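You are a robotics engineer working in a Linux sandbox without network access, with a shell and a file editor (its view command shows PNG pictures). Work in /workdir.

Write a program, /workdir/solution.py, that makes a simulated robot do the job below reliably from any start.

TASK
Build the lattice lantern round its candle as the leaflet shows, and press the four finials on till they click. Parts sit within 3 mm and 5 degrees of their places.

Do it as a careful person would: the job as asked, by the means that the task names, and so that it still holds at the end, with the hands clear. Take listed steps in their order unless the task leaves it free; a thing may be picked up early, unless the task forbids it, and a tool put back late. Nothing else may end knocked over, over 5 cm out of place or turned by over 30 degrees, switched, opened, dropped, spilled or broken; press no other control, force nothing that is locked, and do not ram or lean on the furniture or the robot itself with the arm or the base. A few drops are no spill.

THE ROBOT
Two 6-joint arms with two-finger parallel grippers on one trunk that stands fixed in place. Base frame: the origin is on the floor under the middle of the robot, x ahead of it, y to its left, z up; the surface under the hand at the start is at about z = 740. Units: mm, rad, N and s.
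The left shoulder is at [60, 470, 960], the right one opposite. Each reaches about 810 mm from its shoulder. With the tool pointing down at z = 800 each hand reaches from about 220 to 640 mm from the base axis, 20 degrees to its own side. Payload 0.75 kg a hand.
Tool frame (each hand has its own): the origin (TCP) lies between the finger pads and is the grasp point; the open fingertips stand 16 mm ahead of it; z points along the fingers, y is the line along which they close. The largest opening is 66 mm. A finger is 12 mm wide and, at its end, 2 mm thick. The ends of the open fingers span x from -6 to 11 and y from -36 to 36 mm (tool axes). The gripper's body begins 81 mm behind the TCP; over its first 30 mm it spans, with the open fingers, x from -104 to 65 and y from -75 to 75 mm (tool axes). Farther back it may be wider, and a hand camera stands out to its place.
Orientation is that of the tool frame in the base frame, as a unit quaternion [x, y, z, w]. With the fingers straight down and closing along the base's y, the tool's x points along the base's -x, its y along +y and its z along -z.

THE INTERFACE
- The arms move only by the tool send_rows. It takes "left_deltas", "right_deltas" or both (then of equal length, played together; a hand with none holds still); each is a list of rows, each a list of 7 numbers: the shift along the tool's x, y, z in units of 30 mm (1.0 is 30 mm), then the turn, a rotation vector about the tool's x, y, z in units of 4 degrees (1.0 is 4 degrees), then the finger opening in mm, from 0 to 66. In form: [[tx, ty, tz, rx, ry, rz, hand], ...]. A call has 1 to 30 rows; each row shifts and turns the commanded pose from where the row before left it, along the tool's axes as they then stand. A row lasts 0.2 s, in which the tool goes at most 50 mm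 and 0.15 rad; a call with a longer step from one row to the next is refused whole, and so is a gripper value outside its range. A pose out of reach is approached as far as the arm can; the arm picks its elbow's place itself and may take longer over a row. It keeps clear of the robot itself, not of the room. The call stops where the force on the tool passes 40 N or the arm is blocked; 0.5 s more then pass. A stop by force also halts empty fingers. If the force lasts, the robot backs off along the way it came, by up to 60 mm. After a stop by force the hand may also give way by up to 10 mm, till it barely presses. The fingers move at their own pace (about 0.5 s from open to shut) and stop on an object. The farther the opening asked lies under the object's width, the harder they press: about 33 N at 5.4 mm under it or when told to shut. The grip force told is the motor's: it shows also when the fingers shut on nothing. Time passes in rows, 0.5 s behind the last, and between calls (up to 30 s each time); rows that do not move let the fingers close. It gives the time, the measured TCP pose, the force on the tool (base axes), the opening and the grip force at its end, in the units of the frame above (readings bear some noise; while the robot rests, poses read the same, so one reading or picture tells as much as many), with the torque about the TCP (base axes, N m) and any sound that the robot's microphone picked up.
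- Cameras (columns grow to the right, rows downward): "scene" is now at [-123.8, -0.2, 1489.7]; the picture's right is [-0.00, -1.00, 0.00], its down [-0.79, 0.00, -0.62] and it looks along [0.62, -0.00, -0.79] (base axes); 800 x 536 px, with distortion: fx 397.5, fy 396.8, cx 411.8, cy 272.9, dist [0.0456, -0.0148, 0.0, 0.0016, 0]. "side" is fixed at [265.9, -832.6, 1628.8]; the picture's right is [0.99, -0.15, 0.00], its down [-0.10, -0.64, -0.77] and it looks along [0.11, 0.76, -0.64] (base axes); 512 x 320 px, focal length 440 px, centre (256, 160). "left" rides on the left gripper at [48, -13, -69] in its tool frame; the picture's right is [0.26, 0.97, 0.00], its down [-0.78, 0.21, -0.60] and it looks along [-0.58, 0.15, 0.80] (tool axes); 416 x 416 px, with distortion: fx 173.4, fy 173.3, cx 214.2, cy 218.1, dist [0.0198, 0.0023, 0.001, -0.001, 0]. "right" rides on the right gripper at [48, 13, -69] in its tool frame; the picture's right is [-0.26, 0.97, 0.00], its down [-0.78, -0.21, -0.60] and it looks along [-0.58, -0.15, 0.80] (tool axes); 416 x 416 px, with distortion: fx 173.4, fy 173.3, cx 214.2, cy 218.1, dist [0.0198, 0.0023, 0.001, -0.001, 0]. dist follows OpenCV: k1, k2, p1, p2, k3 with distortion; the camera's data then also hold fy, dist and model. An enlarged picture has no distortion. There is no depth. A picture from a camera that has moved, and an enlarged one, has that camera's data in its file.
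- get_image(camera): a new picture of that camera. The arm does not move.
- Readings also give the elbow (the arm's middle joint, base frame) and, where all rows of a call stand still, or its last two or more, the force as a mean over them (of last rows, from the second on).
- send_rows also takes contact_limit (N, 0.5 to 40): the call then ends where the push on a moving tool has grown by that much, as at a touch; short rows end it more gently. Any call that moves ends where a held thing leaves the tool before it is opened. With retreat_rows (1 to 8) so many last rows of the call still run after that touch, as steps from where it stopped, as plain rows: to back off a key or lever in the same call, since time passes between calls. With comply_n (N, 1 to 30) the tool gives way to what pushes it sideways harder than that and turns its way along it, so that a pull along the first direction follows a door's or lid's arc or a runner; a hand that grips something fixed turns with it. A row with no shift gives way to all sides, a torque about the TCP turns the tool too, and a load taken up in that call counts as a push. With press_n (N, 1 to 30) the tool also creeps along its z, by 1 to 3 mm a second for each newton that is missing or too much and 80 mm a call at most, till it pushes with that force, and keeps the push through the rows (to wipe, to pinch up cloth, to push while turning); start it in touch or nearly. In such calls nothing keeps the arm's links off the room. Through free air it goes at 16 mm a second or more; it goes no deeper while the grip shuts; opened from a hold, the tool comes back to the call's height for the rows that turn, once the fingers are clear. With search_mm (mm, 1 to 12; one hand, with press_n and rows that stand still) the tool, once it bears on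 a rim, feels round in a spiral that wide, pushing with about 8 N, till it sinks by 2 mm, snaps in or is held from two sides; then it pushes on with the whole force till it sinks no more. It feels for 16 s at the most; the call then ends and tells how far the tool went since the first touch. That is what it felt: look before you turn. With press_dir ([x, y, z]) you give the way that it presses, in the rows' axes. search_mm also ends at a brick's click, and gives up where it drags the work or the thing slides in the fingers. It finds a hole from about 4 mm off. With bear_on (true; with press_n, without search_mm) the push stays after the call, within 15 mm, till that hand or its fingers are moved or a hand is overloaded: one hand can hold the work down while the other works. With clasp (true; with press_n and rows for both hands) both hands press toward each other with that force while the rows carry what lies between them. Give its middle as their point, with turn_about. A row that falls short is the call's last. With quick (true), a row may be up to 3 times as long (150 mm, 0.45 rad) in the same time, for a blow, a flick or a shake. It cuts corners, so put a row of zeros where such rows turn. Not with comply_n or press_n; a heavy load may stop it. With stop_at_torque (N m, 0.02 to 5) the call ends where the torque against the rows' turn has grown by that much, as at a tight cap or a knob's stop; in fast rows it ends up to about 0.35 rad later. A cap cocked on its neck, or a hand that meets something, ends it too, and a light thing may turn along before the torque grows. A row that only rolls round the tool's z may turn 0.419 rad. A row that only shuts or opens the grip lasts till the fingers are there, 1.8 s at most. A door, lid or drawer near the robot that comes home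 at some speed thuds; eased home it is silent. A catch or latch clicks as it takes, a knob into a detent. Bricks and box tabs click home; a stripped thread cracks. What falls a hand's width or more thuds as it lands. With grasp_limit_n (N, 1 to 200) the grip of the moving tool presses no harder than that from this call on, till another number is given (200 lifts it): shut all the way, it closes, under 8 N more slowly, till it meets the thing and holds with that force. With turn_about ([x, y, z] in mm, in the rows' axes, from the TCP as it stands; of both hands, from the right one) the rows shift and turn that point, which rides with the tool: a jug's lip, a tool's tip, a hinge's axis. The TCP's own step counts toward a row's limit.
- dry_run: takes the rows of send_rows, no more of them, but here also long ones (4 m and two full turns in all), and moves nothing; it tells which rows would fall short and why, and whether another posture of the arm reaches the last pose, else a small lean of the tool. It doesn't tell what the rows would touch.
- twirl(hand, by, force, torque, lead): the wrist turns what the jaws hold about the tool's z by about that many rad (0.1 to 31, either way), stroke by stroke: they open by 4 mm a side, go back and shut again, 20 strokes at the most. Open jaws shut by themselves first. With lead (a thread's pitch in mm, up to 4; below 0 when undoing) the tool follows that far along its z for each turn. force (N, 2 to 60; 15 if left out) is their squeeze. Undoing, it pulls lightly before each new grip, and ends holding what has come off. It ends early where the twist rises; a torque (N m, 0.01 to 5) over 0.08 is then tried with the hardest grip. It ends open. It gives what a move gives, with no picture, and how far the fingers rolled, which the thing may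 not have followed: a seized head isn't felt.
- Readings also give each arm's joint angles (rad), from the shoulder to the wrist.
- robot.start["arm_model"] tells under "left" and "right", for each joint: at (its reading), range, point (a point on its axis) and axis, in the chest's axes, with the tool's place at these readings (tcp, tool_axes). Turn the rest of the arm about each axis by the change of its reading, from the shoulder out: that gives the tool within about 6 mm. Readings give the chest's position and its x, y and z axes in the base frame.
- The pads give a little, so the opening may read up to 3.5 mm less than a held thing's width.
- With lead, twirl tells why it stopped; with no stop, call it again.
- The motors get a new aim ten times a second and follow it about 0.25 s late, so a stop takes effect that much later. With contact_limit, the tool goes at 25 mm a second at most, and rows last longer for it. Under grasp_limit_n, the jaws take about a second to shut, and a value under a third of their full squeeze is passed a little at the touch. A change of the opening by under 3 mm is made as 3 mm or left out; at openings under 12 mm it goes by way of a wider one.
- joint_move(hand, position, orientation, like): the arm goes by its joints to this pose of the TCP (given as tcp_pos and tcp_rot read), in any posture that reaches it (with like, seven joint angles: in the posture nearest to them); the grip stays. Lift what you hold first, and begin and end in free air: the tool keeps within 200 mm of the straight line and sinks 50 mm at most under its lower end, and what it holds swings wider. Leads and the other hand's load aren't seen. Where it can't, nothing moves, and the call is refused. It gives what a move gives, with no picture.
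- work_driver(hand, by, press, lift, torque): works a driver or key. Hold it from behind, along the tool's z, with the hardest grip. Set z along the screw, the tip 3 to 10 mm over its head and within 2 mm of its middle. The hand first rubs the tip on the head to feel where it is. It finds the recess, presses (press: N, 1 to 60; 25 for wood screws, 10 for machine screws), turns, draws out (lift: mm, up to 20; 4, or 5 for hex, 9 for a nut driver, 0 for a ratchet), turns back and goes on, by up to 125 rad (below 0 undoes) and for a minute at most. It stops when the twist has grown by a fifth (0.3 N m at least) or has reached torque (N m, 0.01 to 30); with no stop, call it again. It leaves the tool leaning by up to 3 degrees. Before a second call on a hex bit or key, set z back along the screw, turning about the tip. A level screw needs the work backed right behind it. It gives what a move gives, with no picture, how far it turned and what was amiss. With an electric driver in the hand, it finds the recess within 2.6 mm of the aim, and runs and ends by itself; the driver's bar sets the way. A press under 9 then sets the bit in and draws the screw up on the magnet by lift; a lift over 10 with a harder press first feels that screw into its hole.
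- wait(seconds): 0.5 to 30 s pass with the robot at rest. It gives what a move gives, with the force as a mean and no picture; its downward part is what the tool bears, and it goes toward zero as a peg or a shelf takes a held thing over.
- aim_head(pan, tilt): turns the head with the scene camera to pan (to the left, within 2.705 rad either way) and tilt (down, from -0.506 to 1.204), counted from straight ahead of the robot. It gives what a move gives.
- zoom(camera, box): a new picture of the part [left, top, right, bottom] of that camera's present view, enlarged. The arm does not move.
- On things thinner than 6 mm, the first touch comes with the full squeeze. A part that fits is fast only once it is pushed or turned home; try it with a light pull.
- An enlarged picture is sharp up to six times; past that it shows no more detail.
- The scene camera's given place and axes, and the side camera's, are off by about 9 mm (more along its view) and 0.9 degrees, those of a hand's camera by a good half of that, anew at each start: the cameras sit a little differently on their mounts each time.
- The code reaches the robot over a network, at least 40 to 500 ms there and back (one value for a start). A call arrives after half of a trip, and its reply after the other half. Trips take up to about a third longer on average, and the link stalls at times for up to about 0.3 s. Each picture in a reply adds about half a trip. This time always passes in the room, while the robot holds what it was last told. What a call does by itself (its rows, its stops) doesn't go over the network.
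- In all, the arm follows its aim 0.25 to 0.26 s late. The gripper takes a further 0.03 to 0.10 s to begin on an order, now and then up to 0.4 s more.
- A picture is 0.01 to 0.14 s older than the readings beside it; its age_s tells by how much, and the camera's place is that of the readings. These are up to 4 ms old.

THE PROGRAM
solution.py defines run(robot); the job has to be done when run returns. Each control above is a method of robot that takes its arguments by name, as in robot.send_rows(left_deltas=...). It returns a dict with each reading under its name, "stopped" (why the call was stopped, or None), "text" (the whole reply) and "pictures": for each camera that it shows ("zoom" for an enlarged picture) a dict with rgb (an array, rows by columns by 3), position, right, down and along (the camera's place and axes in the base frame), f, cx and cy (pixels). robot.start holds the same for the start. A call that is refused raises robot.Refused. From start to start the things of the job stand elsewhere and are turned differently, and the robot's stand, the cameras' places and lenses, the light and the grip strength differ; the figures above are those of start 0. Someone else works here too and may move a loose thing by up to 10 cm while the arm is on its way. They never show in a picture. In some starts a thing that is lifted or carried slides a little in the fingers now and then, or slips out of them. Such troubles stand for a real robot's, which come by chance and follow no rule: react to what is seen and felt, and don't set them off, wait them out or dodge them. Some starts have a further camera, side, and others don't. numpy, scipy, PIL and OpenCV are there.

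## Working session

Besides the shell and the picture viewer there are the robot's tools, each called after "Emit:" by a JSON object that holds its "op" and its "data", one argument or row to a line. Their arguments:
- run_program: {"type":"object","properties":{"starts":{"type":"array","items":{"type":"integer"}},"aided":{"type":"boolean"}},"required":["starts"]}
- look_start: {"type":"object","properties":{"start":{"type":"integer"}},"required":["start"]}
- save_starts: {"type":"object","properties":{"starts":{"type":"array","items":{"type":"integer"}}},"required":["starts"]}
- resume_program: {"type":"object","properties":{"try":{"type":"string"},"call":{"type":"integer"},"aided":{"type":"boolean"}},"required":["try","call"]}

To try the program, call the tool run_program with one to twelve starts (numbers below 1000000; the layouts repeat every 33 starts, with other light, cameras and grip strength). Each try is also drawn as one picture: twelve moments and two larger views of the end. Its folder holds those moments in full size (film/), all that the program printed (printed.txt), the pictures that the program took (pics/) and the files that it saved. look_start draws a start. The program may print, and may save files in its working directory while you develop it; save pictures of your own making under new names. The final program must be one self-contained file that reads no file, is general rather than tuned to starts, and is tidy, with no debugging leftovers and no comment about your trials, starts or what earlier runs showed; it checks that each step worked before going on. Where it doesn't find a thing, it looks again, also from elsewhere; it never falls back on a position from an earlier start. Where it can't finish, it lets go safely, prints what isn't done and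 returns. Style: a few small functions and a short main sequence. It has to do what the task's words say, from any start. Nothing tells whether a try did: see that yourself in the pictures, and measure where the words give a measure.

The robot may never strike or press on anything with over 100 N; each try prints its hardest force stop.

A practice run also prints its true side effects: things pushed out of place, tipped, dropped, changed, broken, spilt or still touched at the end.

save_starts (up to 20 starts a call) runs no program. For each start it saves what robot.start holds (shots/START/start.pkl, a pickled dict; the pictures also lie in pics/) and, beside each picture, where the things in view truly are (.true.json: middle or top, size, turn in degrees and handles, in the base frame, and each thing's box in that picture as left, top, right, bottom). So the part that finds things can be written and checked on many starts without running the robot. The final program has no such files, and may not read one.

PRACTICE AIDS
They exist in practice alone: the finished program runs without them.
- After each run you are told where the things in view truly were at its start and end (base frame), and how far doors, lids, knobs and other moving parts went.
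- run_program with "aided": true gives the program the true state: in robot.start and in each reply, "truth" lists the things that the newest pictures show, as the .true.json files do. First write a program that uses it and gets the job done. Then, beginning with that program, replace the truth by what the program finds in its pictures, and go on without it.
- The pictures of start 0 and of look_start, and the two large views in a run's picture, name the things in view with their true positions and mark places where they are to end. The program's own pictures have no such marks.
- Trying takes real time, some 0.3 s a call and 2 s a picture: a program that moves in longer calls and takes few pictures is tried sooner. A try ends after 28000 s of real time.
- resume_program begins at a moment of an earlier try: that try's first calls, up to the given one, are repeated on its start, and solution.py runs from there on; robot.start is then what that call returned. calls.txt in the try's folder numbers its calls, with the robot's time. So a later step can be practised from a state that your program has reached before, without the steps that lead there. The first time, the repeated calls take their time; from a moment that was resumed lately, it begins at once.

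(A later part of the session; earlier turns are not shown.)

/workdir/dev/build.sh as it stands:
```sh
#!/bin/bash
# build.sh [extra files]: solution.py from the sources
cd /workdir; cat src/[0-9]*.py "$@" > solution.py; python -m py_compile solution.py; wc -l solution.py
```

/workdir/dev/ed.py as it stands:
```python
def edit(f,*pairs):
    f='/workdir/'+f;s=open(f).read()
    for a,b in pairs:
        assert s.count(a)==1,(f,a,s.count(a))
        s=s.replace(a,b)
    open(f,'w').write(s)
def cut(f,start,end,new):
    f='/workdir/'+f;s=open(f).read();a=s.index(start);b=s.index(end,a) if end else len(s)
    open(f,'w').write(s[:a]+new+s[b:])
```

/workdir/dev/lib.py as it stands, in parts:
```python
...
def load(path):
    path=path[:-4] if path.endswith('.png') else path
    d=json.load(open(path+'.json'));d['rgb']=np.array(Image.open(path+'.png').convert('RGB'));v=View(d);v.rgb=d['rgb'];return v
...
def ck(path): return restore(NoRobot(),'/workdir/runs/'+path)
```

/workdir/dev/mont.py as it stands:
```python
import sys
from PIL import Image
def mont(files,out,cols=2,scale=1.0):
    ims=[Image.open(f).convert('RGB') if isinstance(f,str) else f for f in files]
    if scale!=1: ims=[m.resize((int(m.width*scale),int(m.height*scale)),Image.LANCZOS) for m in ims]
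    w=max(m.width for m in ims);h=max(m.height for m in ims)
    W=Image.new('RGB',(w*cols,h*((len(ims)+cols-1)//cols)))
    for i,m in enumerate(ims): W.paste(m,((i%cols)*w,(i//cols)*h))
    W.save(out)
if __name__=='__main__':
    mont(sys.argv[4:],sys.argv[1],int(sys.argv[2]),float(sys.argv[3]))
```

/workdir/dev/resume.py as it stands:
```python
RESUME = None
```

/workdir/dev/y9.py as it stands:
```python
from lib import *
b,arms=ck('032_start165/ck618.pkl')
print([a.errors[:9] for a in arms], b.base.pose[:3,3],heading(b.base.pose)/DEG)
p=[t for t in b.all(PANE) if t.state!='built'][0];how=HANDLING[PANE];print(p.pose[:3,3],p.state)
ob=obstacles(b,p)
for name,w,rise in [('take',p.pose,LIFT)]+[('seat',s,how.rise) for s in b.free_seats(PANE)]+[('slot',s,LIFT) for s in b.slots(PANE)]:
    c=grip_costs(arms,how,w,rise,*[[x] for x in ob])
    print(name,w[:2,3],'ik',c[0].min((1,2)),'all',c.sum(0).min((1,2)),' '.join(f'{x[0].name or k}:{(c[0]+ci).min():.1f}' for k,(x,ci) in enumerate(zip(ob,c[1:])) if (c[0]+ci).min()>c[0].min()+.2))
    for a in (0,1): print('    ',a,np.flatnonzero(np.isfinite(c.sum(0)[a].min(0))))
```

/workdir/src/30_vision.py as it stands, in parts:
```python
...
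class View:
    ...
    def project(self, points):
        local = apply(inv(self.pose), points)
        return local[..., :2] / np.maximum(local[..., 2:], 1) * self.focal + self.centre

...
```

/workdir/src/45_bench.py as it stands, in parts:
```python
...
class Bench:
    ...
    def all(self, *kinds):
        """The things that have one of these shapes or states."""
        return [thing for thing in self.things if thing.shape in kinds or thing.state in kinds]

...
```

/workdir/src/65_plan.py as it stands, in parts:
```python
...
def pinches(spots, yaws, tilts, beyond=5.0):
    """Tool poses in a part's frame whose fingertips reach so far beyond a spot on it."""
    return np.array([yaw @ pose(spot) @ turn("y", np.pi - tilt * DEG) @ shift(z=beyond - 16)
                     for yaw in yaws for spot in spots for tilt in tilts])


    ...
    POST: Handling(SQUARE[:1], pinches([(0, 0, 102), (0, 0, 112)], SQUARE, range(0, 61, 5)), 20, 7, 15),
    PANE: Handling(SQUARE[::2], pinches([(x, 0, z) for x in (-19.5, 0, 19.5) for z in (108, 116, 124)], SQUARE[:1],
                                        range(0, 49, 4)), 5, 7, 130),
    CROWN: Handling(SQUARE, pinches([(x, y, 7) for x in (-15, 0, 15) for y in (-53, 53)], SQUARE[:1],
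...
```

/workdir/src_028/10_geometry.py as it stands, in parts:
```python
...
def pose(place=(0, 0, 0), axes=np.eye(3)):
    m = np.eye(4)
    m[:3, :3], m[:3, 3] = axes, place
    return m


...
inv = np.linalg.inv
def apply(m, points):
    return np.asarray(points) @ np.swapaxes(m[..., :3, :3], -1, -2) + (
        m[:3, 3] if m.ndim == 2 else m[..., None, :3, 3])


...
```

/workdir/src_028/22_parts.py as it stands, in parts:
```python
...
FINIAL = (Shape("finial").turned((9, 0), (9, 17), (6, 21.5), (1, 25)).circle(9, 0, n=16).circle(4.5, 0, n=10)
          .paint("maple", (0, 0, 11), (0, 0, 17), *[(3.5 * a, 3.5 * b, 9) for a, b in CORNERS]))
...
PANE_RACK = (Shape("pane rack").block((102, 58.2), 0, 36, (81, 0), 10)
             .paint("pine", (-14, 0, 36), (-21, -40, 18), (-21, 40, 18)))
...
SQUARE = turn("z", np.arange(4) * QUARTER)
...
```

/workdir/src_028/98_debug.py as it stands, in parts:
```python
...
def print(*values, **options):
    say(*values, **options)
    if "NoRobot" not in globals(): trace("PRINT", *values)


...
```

```bash
cd /workdir/dev; python - <<'E'
from ed import *
edit('src/65_plan.py',('''pinches([(x, 0, z) for x in (-19.5, 0, 19.5) for z in (108, 116, 124)], SQUARE[:1],
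                                        range(0, 49, 4))''','''pinches([(x, 0, z) for x in (-39, -19.5, 0, 19.5) for z in (108, 116, 124)],
                                        SQUARE[:1], range(0, 65, 4))'''))
E
python y9.py | cut -c1-200; cat t12.py; ls ../runs | grep -E "start(19|52|85|118|151)$"; python - <<'E'
import json
for t in json.load(open('/workdir/shots/19/pics/000_scene.true.json'))['things']: print(t)
E
```

```text
[array([ 0.01, -0.  ,  0.  , -0.02, -0.03, -0.01,  6.74, -6.64,  1.42]), array([-0.03, -0.  , -0.01,  0.06, -0.06,  0.03, -7.14, -4.05, -0.84])] [414.31  58.46 739.65] 103.48591671698289
[617.45 -88.92 745.91] racked
take [617.45 -88.92] ik [ inf 2.68] all [ inf 2.68] 
     0 []
     1 [ 12  13  14  15  16  30  31  32  33  47  48  49  50  65  66  67  82  83  84  99 100 101 152]
seat [401.65 111.  ] ik [0.   1.34] all [ 0. inf] 
     0 [ 51  52  53  54  68  69  70  71  72  73  74  85  86  87  88  89  90  91  92  93 102 103 104 105 106 107 108 109 110 119 120 121 122 123 124 125 126 127 128
 129 136 137 138 139 140 141 142 143 144 145 146 147 153 154 155 156 157 170 171 172 173 174 175 176 187 188 189 190 191 192 193 194 198]
     1 []
slot [455.47 -86.88] ik [0.62 0.  ] all [1.79 0.  ] 
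     0 [  6   7  23  24  40  41  42  75  92  93 145 163 180 197 198]
     1 [  0   1   2   3   4   5   6   7   8   9  10  11  12  13  14  15  16  17  18  19  20  21  22  23  24  25  26  27  28  29  30  31  32  33  34  35  36  37  38
  39  40  41  42  43  44  45  46  47  48  49  50  51  52  53  54  55  56  57  58  59  60  61  62  63  64  65  66  67  68  69  70  71  72  73  74  75  76  77
  78  79  80  81  82  83  84  85  86  87  88  89  90  91  92  93  94  95  96  97  98  99 100 101 102 103 104 105 106 107 108 109 110 111 112 113 114 115 116
 117 118 119 120 121 122 123 124 125 126 127 128 129 130 131 132 133 134 135 136 137 138 139 140 141 142 143 144 145 146 147 148 149 150 151 152 153 154 155
 156 157 158 159 160 161 162 163 164 165 166 167 168 169 170 171 172 173 174 175 176 177 178 179 180 181 182 183 184 185 186 187 188 189 190 191 192 193 194
 195 196 197 198 199 200 201 202 203]
slot [509.46 -87.56] ik [1.55 0.09] all [ inf 0.09] 
     0 []
     1 [  0   1   2   3   4   5   6   7   8   9  10  11  12  13  14  15  16  17  18  19  20  21  22  23  24  25  26  27  28  29  30  31  32  33  34  35  36  37  38
  39  40  41  42  43  44  45  46  47  48  49  50  52  53  54  55  56  57  58  59  60  61  62  63  64  65  66  67  69  70  71  72  73  74  75  76  77  78  79
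  80  81  82  83  84  87  88  89  90  91  92  93  94  95  96  97  98  99 100 101 104 105 106 107 108 109 110 111 112 113 114 115 116 117 118 122 123 124 125
 126 127 128 129 130 131 132 133 134 135 139 140 141 142 143 144 145 146 147 148 149 150 151 152 157 158 159 160 161 162 163 164 165 166 167 168 169 174 175
 176 177 178 179 180 181 182 183 184 185 186 191 192 193 194 195 196 197 198 199 200 201 202 203]
slot [563.46 -88.24] ik [4.25 0.64] all [4.36 0.64] 
     0 [50]
     1 [  5   6   7   8   9  10  11  12  13  14  15  16  22  23  24  25  26  27  28  29  30  31  32  33  39  40  41  42  43  44  45  46  47  48  49  50  57  58  59
  60  61  62  63  64  65  66  67  74  75  76  77  78  79  80  81  82  83  84  92  93  94  95  96  97  98  99 100 101 109 110 111 112 113 114 115 116 117 118
 127 128 129 130 131 132 133 134 135 144 145 146 147 148 149 150 151 152 162 163 164 165 166 167 168 169 179 180 181 182 183 184 185 186 196 197 198 199 200
 201 202 203]
slot [617.45 -88.92] ik [ inf 2.68] all [ inf 2.68] 
     0 []
     1 [ 12  13  14  15  16  30  31  32  33  47  48  49  50  65  66  67  82  83  84  99 100 101 152]
from lib import *
import lib
class R: start=pickle.load(open('../shots/12/start.pkl','rb'))
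arms=[Arm(R,'left'),Arm(R,'right')]
def all_truth(s):
    things={}
    for cam in ('scene','side','left','right'):
        f=f'/workdir/shots/{s}/pics/000_{cam}.true.json'
        if os.path.exists(f):
            for t in json.load(open(f))['things']: things[(t['name'],tuple(t['centre']))]=t
    return list(things.values())
def true_bench(s):
    T=all_truth(s);b=Bench.__new__(Bench);b.things=[];b.wide=View(R.start['pictures']['scene'])
    x0,y0=sorted([t['centre'] for t in T if t['name']=='grooved post'])[0][:2]
    for part,at in((POST,shift(x0,y0,740)),(PANE,shift(x0+3,y0-325,740))):
        b.things+=[Thing(RACKS[part][0],at,'fixed')]+[Thing(part,at@m,'racked') for m in RACKS[part][1]]
    for t in T:
        sh={'lantern base':BASE,'brass candle socket':SOCKET,'battery candle':CANDLE,'crown frame':CROWN,'lattice grille':GRILLE,'finial':FINIAL}.get(t['name'])
        if sh is None: continue
        m=shift(*t['centre'][:2],740)@turn('z',t['yaw']*DEG)
        if sh is CROWN: m=m@shift(z=8)
        if sh is FINIAL: m=m@lying(9,25)
        b.things.append(Thing(sh,m,'built' if sh is BASE else 'loose'))
    b.base=b.all(BASE)[0];b.low=np.array([x0-145,y0-560]);b.high=np.array([x0+300,y0+260])
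    b.room=np.full(GRID.shape[:2],999.)
    b.leaflet=pickle.load(open('leaflets.pkl','rb'))[s]
    return b
def tilt(m): return round(np.arccos(-m[2,2])/DEG)
if __name__=='__main__':
  lib.trace=lambda *a:None
  for s in map(int,sys.argv[1:]):
    b=true_bench(s);t0=time.time();out=[]
    try:
        mv=choose_site(b,arms,list(rate_sites(b,arms)));path=slide_path(b.base.pose,mv.goal)
        out.append(f'site {mv.goal[0,3]-b.low[0]:.0f},{mv.goal[1,3]-b.all(POST_RACK)[0].pose[1,3]:.0f},{(heading(mv.goal)/DEG+35)%90-35:.0f} {mv.arm.side[0]}{tilt(mv.grip)} c{mv.cost:.1f}')
        for th in in_the_way(b,path):
            o='clear '
            d=next_move(b,arms,[th],[mv.goal@SEATS[th.shape][0]],[(BASE,p) for p in path]+[(Shape().block(110,0,22),path[-1])]);th.pose=d.goal;out.append('x'+th.shape.name[:3])
        b.base.pose=mv.goal
        for sh in SEATS:
            o=sh.name[:3]+':'
            for k in range(12):
                if not [t for t in b.all(sh) if t.state!='built']: break
                m=next_move(b,arms,[t for t in b.all(sh) if t.state!='built'],b.free_seats(sh));seat=any(apart(m.goal,x)[0]<1 for x in b.free_seats(sh))
                m.thing.pose=m.goal
                if seat: m.thing.state='built'
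                o+=f" {'' if seat else '*'}{m.arm.side[0]}{tilt(m.grip)}{'e' if abs(m.grip[2,1])>.9 else 's' if abs(m.grip[2,1])>.1 else 'f' if m.grip[2,0]>.1 else ''}"+(f'@{apply(m.grip,(0,0,11))[2]:.0f}' if sh in (POST,PANE) else '')+(f'({m.cost:.0f})' if m.cost>2.5 else '')
            if sh is FINIAL: o+=' press '+' '.join(f'{m.arm.side[0]}{np.arcsin(m.grip[2,1])/DEG:.0f}/{np.arcsin(m.grip[2,0])/DEG:.0f}({m.cost:.1f})' for m in [pressing_move(b,arms,t) for t in b.all(FINIAL)])
            if sh in(POST,PANE,FINIAL) or '(' in o or '*' in o: out.append(o)
    except Trouble as e:
        out.append('FAIL '+o)
        for th in [t for t in b.all(sh) if t.state!='built']:
            ob=obstacles(b,th);c=grip_costs(arms,HANDLING[sh],th.pose,LIFT,*[[x] for x in ob])
            out.append(f'\n  at {th.pose[:2,3]} ik {c[0].min():.1f} all {c.sum(0).min():.1f} '+' '.join(f'{x[0].name or k}:{(c[0]+ci).min():.1f}' for k,(x,ci) in enumerate(zip(ob,c[1:])) if (c[0]+ci).min()>c[0].min()+.2))
            out.append('kinds '+str(np.flatnonzero(np.isfinite(c.sum(0).min((0,1))))))
        out.append('seats '+str([grip_costs(arms,HANDLING[sh],x,23,obstacles(b)).sum(0).min().round(1) for x in b.free_seats(sh)])+str([p[:2,3] for p in spare_places(b,sh,[])[::9]]))
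    print(s,' | '.join(out),f'{time.time()-t0:.0f}s',flush=True)
028_start151
{'name': 'lantern base', 'centre': [577.0, -49.0, 754.0], 'size': [150.0, 150.0, 28.0], 'yaw': -108.0, 'tilt': 0, 'foot_top_z': [740.0, 768.0], 'box': [448, 191, 530, 258]}
{'name': 'brass candle socket', 'centre': [355.0, -134.0, 751.0], 'size': [48.0, 48.0, 22.0], 'yaw': 110.0, 'tilt': 0, 'foot_top_z': [740.0, 762.0], 'box': [509, 291, 535, 315]}
{'name': 'battery candle', 'centre': [374.0, 66.0, 774.0], 'size': [37.0, 37.0, 68.0], 'yaw': 111.0, 'tilt': 0, 'foot_top_z': [740.0, 808.0], 'box': [422, 265, 439, 291]}
{'name': 'grooved post', 'centre': [441.0, 95.0, 830.0], 'size': [20.0, 20.0, 170.0], 'yaw': -90.0, 'tilt': 0, 'foot_top_z': [745.0, 915.0], 'box': [417, 205, 430, 258]}
{'name': 'grooved post', 'centre': [497.0, 95.0, 830.0], 'size': [20.0, 20.0, 170.0], 'yaw': -90.0, 'tilt': 0, 'foot_top_z': [745.0, 915.0], 'box': [422, 186, 434, 240]}
{'name': 'grooved post', 'centre': [553.0, 95.0, 830.0], 'size': [20.0, 20.0, 170.0], 'yaw': -90.0, 'tilt': 0, 'foot_top_z': [745.0, 915.0], 'box': [427, 168, 438, 223]}
{'name': 'grooved post', 'centre': [609.0, 95.0, 830.0], 'size': [20.0, 20.0, 170.0], 'yaw': -90.0, 'tilt': 0, 'foot_top_z': [745.0, 915.0], 'box': [432, 163, 441, 207]}
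{'name': 'lattice pane', 'centre': [444.0, -230.0, 810.0], 'size': [97.0, 5.0, 129.0], 'yaw': -90.0, 'tilt': 0, 'foot_top_z': [746.0, 875.0], 'box': [547, 236, 612, 274]}
{'name': 'lattice pane', 'centre': [498.0, -230.0, 810.0], 'size': [97.0, 5.0, 129.0], 'yaw': -90.0, 'tilt': 0, 'foot_top_z': [746.0, 875.0], 'box': [547, 216, 609, 249]}
{'name': 'lattice pane', 'centre': [552.0, -230.0, 810.0], 'size': [97.0, 5.0, 129.0], 'yaw': -90.0, 'tilt': 0, 'foot_top_z': [746.0, 875.0], 'box': [546, 198, 607, 232]}
{'name': 'lattice pane', 'centre': [606.0, -230.0, 810.0], 'size': [97.0, 5.0, 129.0], 'yaw': -90.0, 'tilt': 0, 'foot_top_z': [746.0, 875.0], 'box': [546, 181, 605, 215]}
{'name': 'crown frame', 'centre': [571.0, 272.0, 755.0], 'size': [140.0, 140.0, 14.0], 'yaw': -103.0, 'tilt': 5, 'foot_top_z': [740.0, 769.0], 'box': [324, 181, 399, 234]}
{'name': 'lattice grille', 'centre': [394.0, 215.0, 757.0], 'size': [84.0, 84.0, 35.0], 'yaw': -165.0, 'tilt': 0, 'foot_top_z': [740.0, 775.0], 'box': [349, 249, 387, 283]}
{'name': 'finial', 'centre': [527.0, -313.0, 749.0], 'size': [18.0, 18.0, 25.0], 'yaw': 155.0, 'tilt': 90, 'foot_top_z': [740.0, 758.0]}
{'name': 'finial', 'centre': [708.0, -337.0, 749.0], 'size': [18.0, 18.0, 25.0], 'yaw': -2.0, 'tilt': 90, 'foot_top_z': [740.0, 758.0], 'box': [602, 197, 613, 207]}
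{'name': 'finial', 'centre': [419.0, 6.0, 749.0], 'size': [18.0, 18.0, 25.0], 'yaw': 3.0, 'tilt': 90, 'foot_top_z': [740.0, 758.0], 'box': [456, 266, 466, 277]}
```

View /workdir/shots/19/pics/000_scene.png

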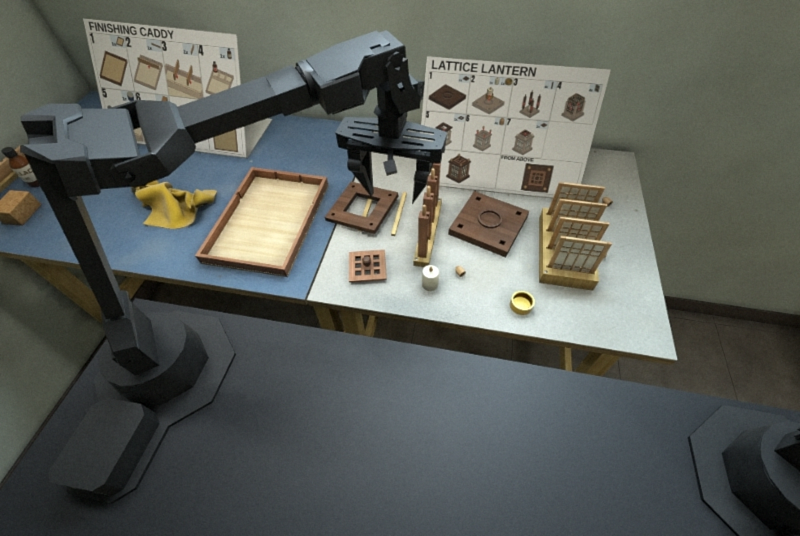

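```bash
cd /workdir/runs/028_start151; ls | grep -v jpg | tr '\n' ' '; grep -n "plan\|PRINT\|awkward\|search" trace.txt | tail -40; cat printed.txt; ls film
```

```text
calls.txt ck1016.pkl ck1040.pkl ck1046.pkl ck203.pkl ck250.pkl ck295.pkl ck339.pkl ck404.pkl ck450.pkl ck497.pkl ck541.pkl ck594.pkl ck646.pkl ck698.pkl ck745.pkl ck795.pkl ck832.pkl ck858.pkl ck897.pkl ck920.pkl ck957.pkl ck979.pkl film film.png pics printed.txt solution.py trace.txt 706:search finial [586.06 263.85 749.17] 0.28 0.26
707:search finial [585.45 274.8  739.68] 0.25 0.18
708:search finial [607.86 192.45 740.52] 0.28 0.12
712:plan pane 0.85 0 2 0.0 right 8.0
774:search finial [ 545.38 -299.57  749.09] 0.74 0.96
775:search finial [586.06 263.59 749.16] 0.28 0.23
776:search finial [585.53 274.29 739.67] 0.21 0.26
777:search finial [555.23 271.99 739.59] 0.18 0.13
780:plan pane 0.85 0 2 0.0 right 8.0
843:search finial [ 729.03 -109.48  748.6 ] 0.43 0.49
844:search finial [587.98 266.15 749.18] 0.32 0.22
845:search finial [585.29 274.29 739.65] 0.22 0.27
846:search finial [611.71 192.65 740.3 ] 0.36 0.09
847:search finial [555.38 273.97 739.68] 0.23 0.13
850:plan pane 0.85 0 0 0.02 right 12.0
910:search finial [587.39 266.01 749.68] 0.33 0.17
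911:search finial [542.64 265.32 749.36] 0.23 0.16
912:search finial [585.42 274.93 739.69] 0.21 0.15
913:search finial [608.2  192.45 740.57] 0.27 0.1
914:search finial [555.27 272.02 739.59] 0.19 0.14
917:plan pane 0.83 0 0 0.83 right 24.0
982:search finial [581.23 262.31 748.55] 0.23 0.3
983:search finial [538.4  264.21 748.9 ] 0.21 0.44
984:search finial [610.86 192.63 740.21] 0.34 0.09
985:search finial [585.68 273.67 739.66] 0.15 0.39
986:search finial [555.17 272.34 739.59] 0.14 0.15
990:plan crown 0.52 0 0 0.52 left 20.0
1046:search finial [600.12 266.09 749.09] 0.22 0.09
1050:plan finial 15.91 0 25 4.99 right 125.0
1080:plan finial 8.99 0 3 1.71 right 50.0
1128:search finial [ 729.06 -109.49  748.61] 0.42 0.48
1152:search finial [600.22 265.82 749.09] 0.18 0.05
1155:plan finial 7.29 0 2 1.74 right 60.0
1224:search finial [600.21 265.73 749.07] 0.18 0.06
1227:plan finial 5.55 0 0 5.55 right 80.0
1295:search finial [596.95 266.1  749.08] 0.17 0.09
1300:search finial [ 639.55 -214.12  748.61] 0.47 0.62
1302:plan finial 51 0 0 inf left 20.0
1303:awkward inf
1304:PRINT Stopped: no hand can move the finial. Not done: finial, grille.
Handling the base: the fingers did not close on the base.
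Handling the base: stopped in row 13 (right hand): the arm was blocked (hand on something outside); the commanded pose is now the measured one.
Stopped: no hand can move the finial. Not done: finial, grille.
00_0s.png
01_51s.png
02_129s.png
03_252s.png
04_405s.png
05_622s.png
06_954s.png
07_1177s.png
08_1460s.png
09_1802s.png
10_2339s.png
11_2782s.png
```

```bash
cd /workdir/dev; cat > y11.py <<'E'
from lib import *
b,arms=ck('028_start151/ck1046.pkl')
rack=b.all(PANE_RACK)[0]
print(rack.pose)
for t in b.all(FINIAL): print(t.state,t.pose[:3,3],t.pose[:3,2],apply(inv(rack.pose),t.pose[:3,3]),apply(inv(rack.pose),apply(t.pose,(0,0,25))))
print([a.errors for a in arms])
E
python y11.py; ls -t ../runs/028_start151/*.jpg | head -5;  ls ../runs/028_start151/pics | tail -12; python mont.py ../pics/a.png 2 1 $(ls ../runs/028_start151/pics/*.png | tail -4)
```

```text
[[   1.     -0.02   -0.    449.39]
 [   0.02    1.      0.   -221.86]
 [   0.     -0.      1.    739.34]
 [   0.      0.      0.      1.  ]]
built [ 326.56 -133.52  906.14] [-0.  0.  1.] [-120.89   90.18  167.23] [-120.86   90.18  192.23]
built [328.09 -25.53 905.9 ] [-0.  0.  1.] [-117.38  198.12  167.24] [-117.34  198.12  192.24]
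built [ 434.55 -135.05  906.19] [-0.  0.  1.] [-12.95  86.66 167.08] [-12.92  86.66 192.08]
loose [ 639.55 -214.12  748.61] [ 0.48  0.88 -0.  ] [190.29   4.23   8.94] [202.58  26.     8.95]
[array([ -0.04,   0.01,  -0.  ,   0.03,  -0.  ,  -0.07, -13.73,  -0.54,   6.82,  -1.56,  -1.92,  -0.83,   0.  ,  -0.  ,   0.  ]), array([ 0.03,  0.01, -0.01, -0.02, -0.01,  0.03,  6.16,  2.39, -1.69, -1.76, -1.04, -5.  , -0.  , -0.  ,  0.  ])]
../runs/028_start151/s160_refit.jpg
../runs/028_start151/s159_refit.jpg
../runs/028_start151/s158_sight.jpg
../runs/028_start151/s157_sight.jpg
../runs/028_start151/s156_refit.jpg
970_zoom.json
970_zoom.png
983_zoom.json
983_zoom.png
984_zoom.json
984_zoom.png
985_zoom.json
985_zoom.png
986_zoom.json
986_zoom.png
990_zoom.json
990_zoom.png
```

View /workdir/pics/a.png

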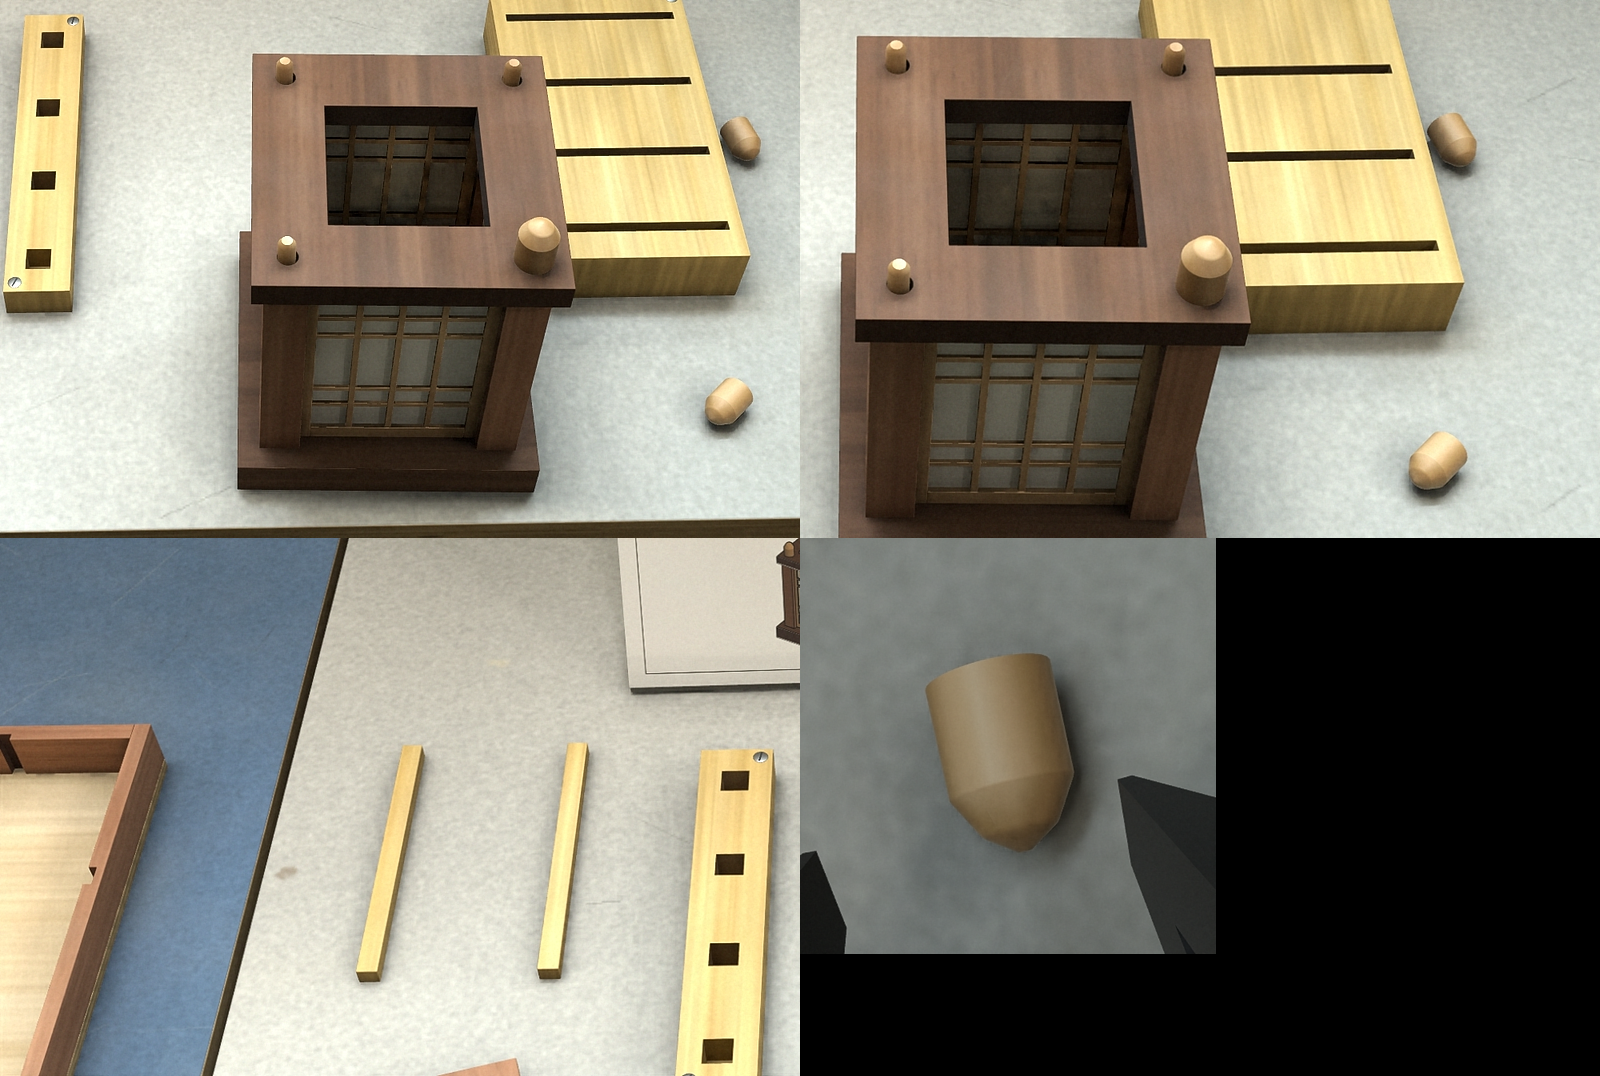

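```bash
cd /workdir; ls shots | tr '\n' ' '; ls shots/19/pics; python - <<'E'
import json,glob
for f in sorted(glob.glob('/workdir/shots/19/pics/*.true.json')):
    print(f,[(t['centre'],t['yaw']) for t in json.load(open(f))['things'] if t['name']=='finial'])
E
grep -n "search finial" runs/028_start151/trace.txt | awk '$(NF-1)>0.4' | head -30; python dev/mont.py pics/a.png 2 1 runs/028_start151/film/00_0s.png runs/028_start151/film/11_2782s.png $(ls runs/028_start151/pics/*.png | sort -t/ -k4 -n | tail -4)
```

```text
0 1 10 11 12 13 14 15 16 17 18 19 2 20 21 22 23 24 25 26 27 28 29 3 30 31 32 4 5 6 7 8 9 000_left.json
000_left.png
000_left.true.json
000_right.json
000_right.png
000_right.true.json
000_scene.json
000_scene.png
000_scene.true.json
000_side.json
000_side.png
000_side.true.json
/workdir/shots/19/pics/000_left.true.json [([527.0, -313.0, 749.0], 155.0), ([708.0, -337.0, 749.0], -2.0), ([419.0, 6.0, 749.0], 3.0)]
/workdir/shots/19/pics/000_right.true.json [([527.0, -313.0, 749.0], 155.0), ([708.0, -337.0, 749.0], -2.0), ([419.0, 6.0, 749.0], 3.0)]
/workdir/shots/19/pics/000_scene.true.json [([527.0, -313.0, 749.0], 155.0), ([708.0, -337.0, 749.0], -2.0), ([419.0, 6.0, 749.0], 3.0)]
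/workdir/shots/19/pics/000_side.true.json [([527.0, -313.0, 749.0], 155.0), ([708.0, -337.0, 749.0], -2.0), ([419.0, 6.0, 749.0], 3.0)]
12:search finial [ 705.   -331.05  748.69] 0.65 0.97
13:search finial [409.56   5.53 749.05] 0.67 0.87
14:search finial [ 729.02 -109.53  748.61] 0.43 0.48
57:search finial [598.   193.31 749.09] 0.41 0.1
345:search finial [ 727.64 -109.34  748.96] 0.49 0.5
447:search finial [ 729.03 -109.49  748.6 ] 0.44 0.49
566:search finial [ 727.61 -109.34  748.95] 0.49 0.51
705:search finial [ 729.07 -109.49  748.61] 0.43 0.5
774:search finial [ 545.38 -299.57  749.09] 0.74 0.96
843:search finial [ 729.03 -109.48  748.6 ] 0.43 0.49
1128:search finial [ 729.06 -109.49  748.61] 0.42 0.48
1300:search finial [ 639.55 -214.12  748.61] 0.47 0.62
```

View /workdir/pics/a.png

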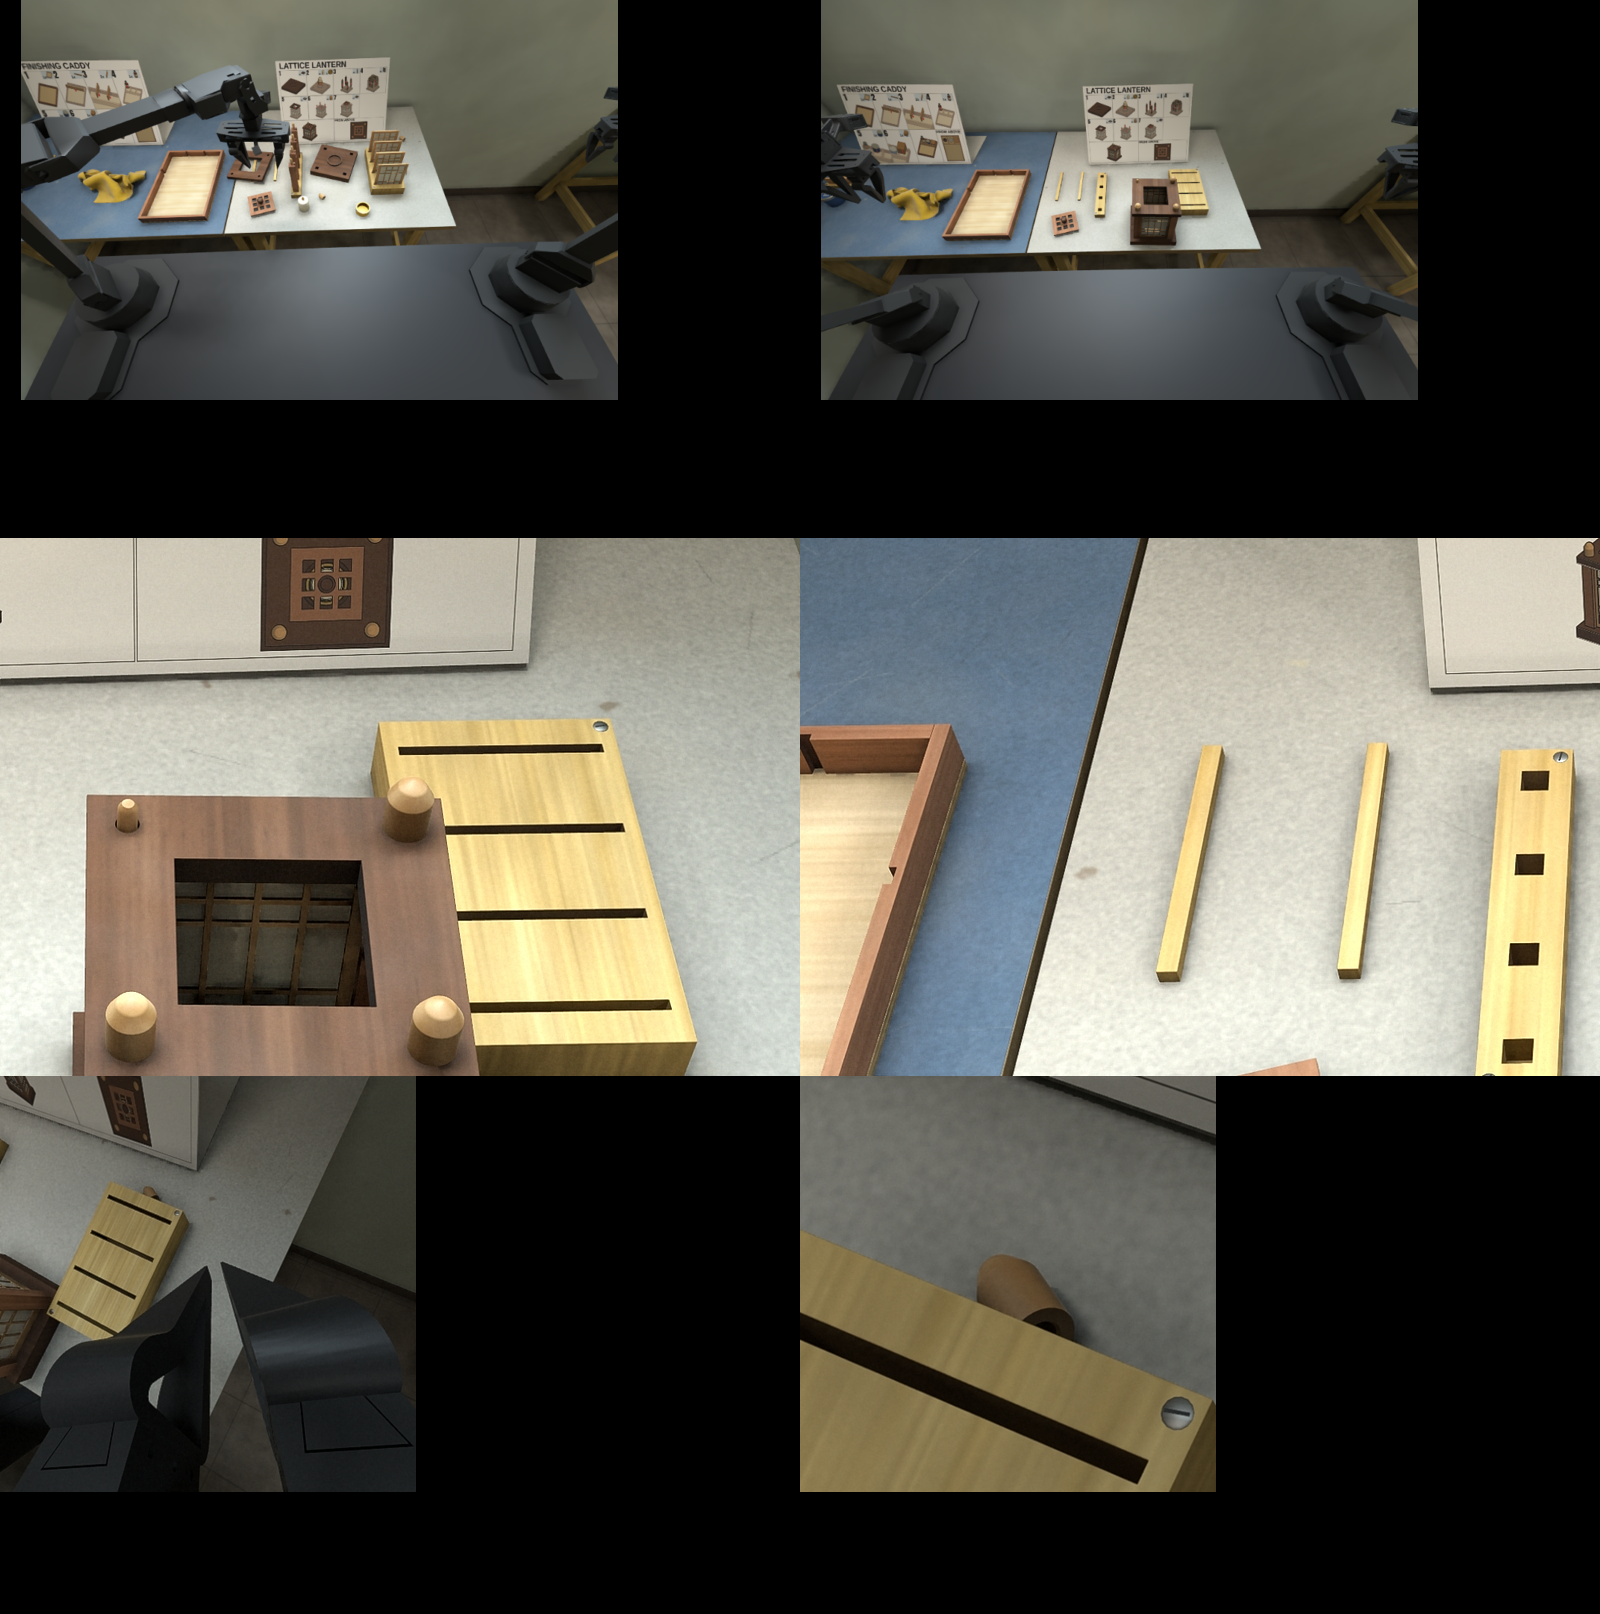

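```bash
cd /workdir/dev; cat > y12.py <<'E'
from lib import *
v=load('../shots/19/pics/000_side')
u=v.project(np.array([[635.,-222,749]]))[0];print(u)
im=Image.fromarray(v.rgb).crop((int(u[0])-70,int(u[1])-50,int(u[0])+70,int(u[1])+50)).resize((980,700),Image.BICUBIC);im.save('../pics/a.png')
E
python y12.py
```

```text
[322.68 145.24]
```

View /workdir/pics/a.png

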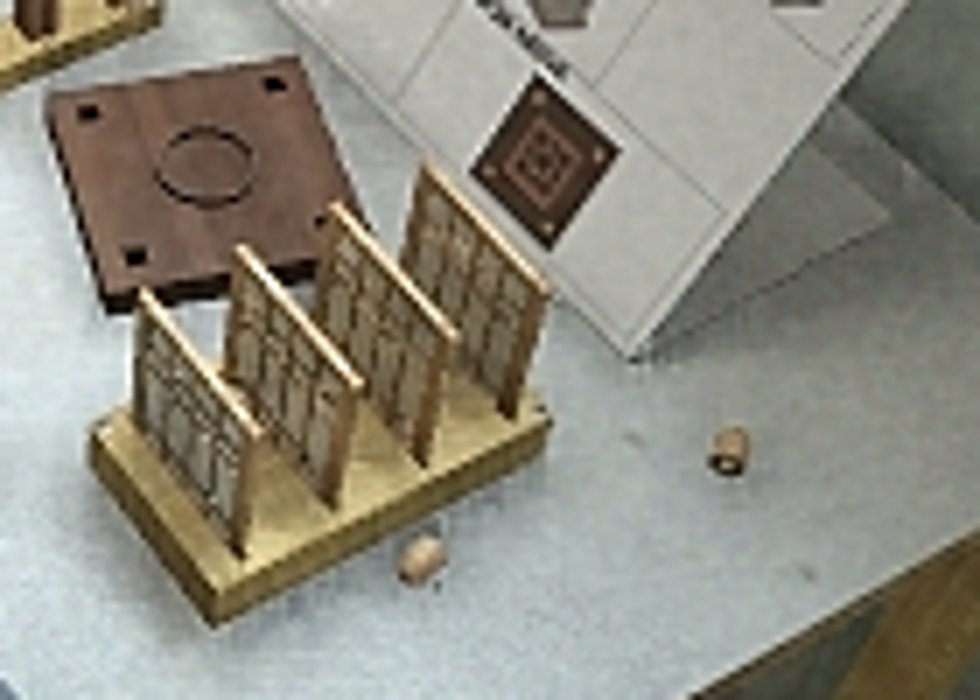

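```bash
cd /workdir/dev; cat > y12.py <<'E'
from lib import *
import re
fs=sorted(glob.glob('../runs/028_start151/pics/*.png'),key=lambda f:int(re.findall(r'(\d+)_[a-z]+\.png',f)[0]))
out=[]
for f in fs:
    n=int(re.findall(r'(\d+)_[a-z]+\.png',f)[0])
    if n>800: break
    v=load(f)
    P=np.array([[635.,-222,749]])
    if v.pose[2,3]>1400 or apply(inv(v.pose),P)[0,2]<20: continue
    u=v.project(P)[0]
    if (u>5).all() and (u<411).all() and v.pose[0,3]>480:
        print(n,v.pose[:3,3],u)
        k=f'../pics/z{n}.png';Image.fromarray(v.rgb).crop((int(u[0])-60,int(u[1])-60,int(u[0])+60,int(u[1])+60)).resize((360,360),Image.BICUBIC).save(k);out.append(k)
os.system('python mont.py ../pics/a.png 4 1 '+' '.join(out[:12]))
E
python y12.py
```

```text
34 [ 484.6  214.7 1002.1] [168.98 258.38]
44 [597.7 324.8 903.9] [311.89 135.56]
64 [ 483.9 -229.8 1006.2] [184.48 194.03]
80 [ 622.4 -398.9  941. ] [229.48  53.08]
459 [482.  169.9 952.3] [245.94 381.41]
762 [ 542.2 -304.1  955.7] [ 71.33 189.96]
```

View /workdir/pics/a.png

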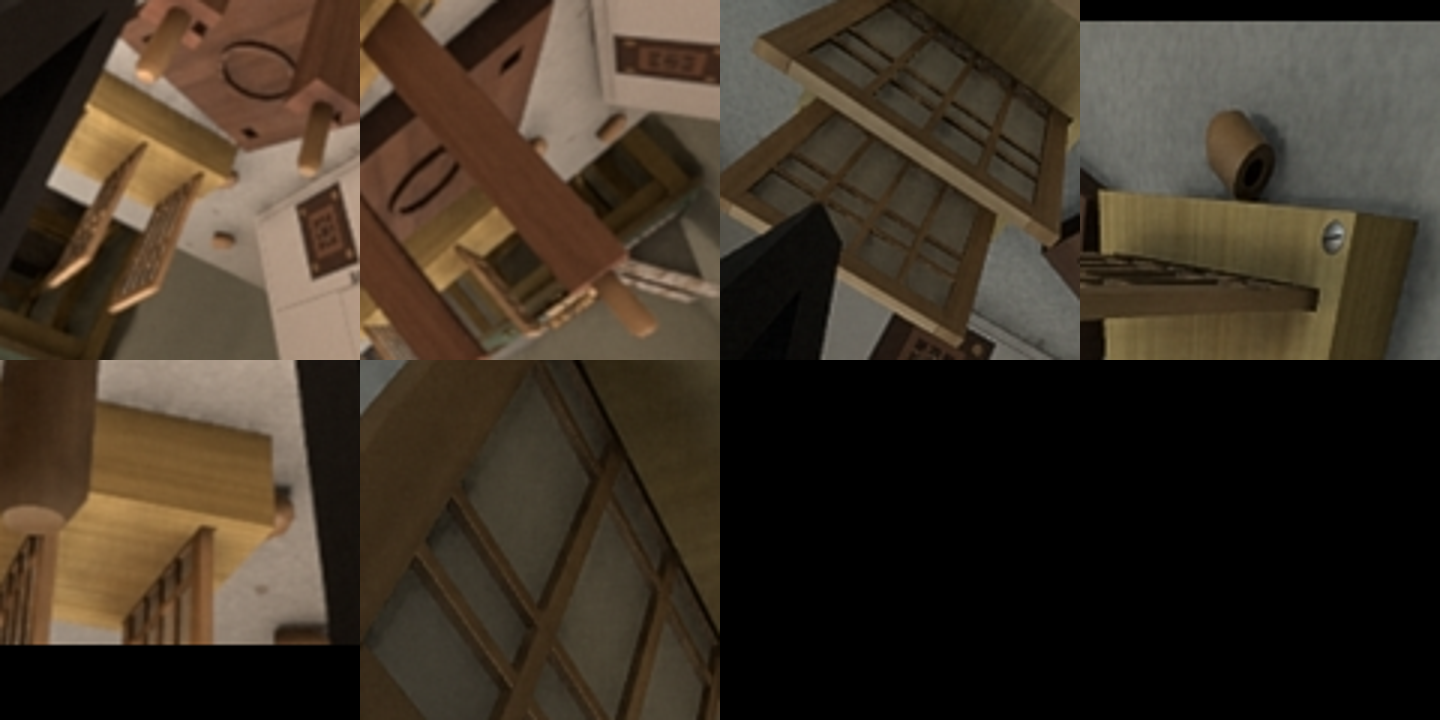

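```bash
cd /workdir; dev/build.sh dev/ck.py dev/resume.py; cp solution.py solution_033.py; cd dev; (python t12.py 0 18 > ../pics/t1.txt &  python t12.py 20 21 > ../pics/t2.txt; wait); cat ../pics/t1.txt ../pics/t2.txt
```

```text
1842 solution.py
0 site 95,-182,15 l30 c1.3 | xsoc | xcan | xfin | xfin | pos: l10@102 l15@102 l15@102 l15@102 | pan: r28@108 l36@116 *r48@108 l36@116 r28@108 | fin: r80f l50 r30 press r-8/-0(0.2) l-16/-0(0.8) l0/-0(0.1) 119s
18 site 95,-162,15 l30 c2.1 | xsoc | xfin | xfin | pos: l10@102 l20@102 l25@102 l15@102 | pan: r8@108 r8@108 r24@108 r24@108 | fin: r70 r50 r80f press r-8/-0(0.2) l-4/-0(0.1) r0/-0(0.1) 138s
20 site 95,-182,30 l20 c0.3 | xcan | xfin | pos: l10@102 l10@102 l10@102 l10@102 | pan: l28@108 r24@108 r24@108 r36@116(3) | fin: r60 r50 r50 press l-8/-0(0.3) r-4/-0(0.1) l0/-0(0.1) 182s
21 site 95,-182,0 r40 c2.8 | xsoc | xfin | pos: *l10@102 r45@102 *l15@102 l40@102 l25@102 l40@102 | pan: r8@108 r8@108 r16@108 r24@108 | fin: *r90(4) r50 r50 *r93e(3) r50 press r-4/-0(0.1) r-16/-0(0.6) r0/-0(0.1) 142s
```

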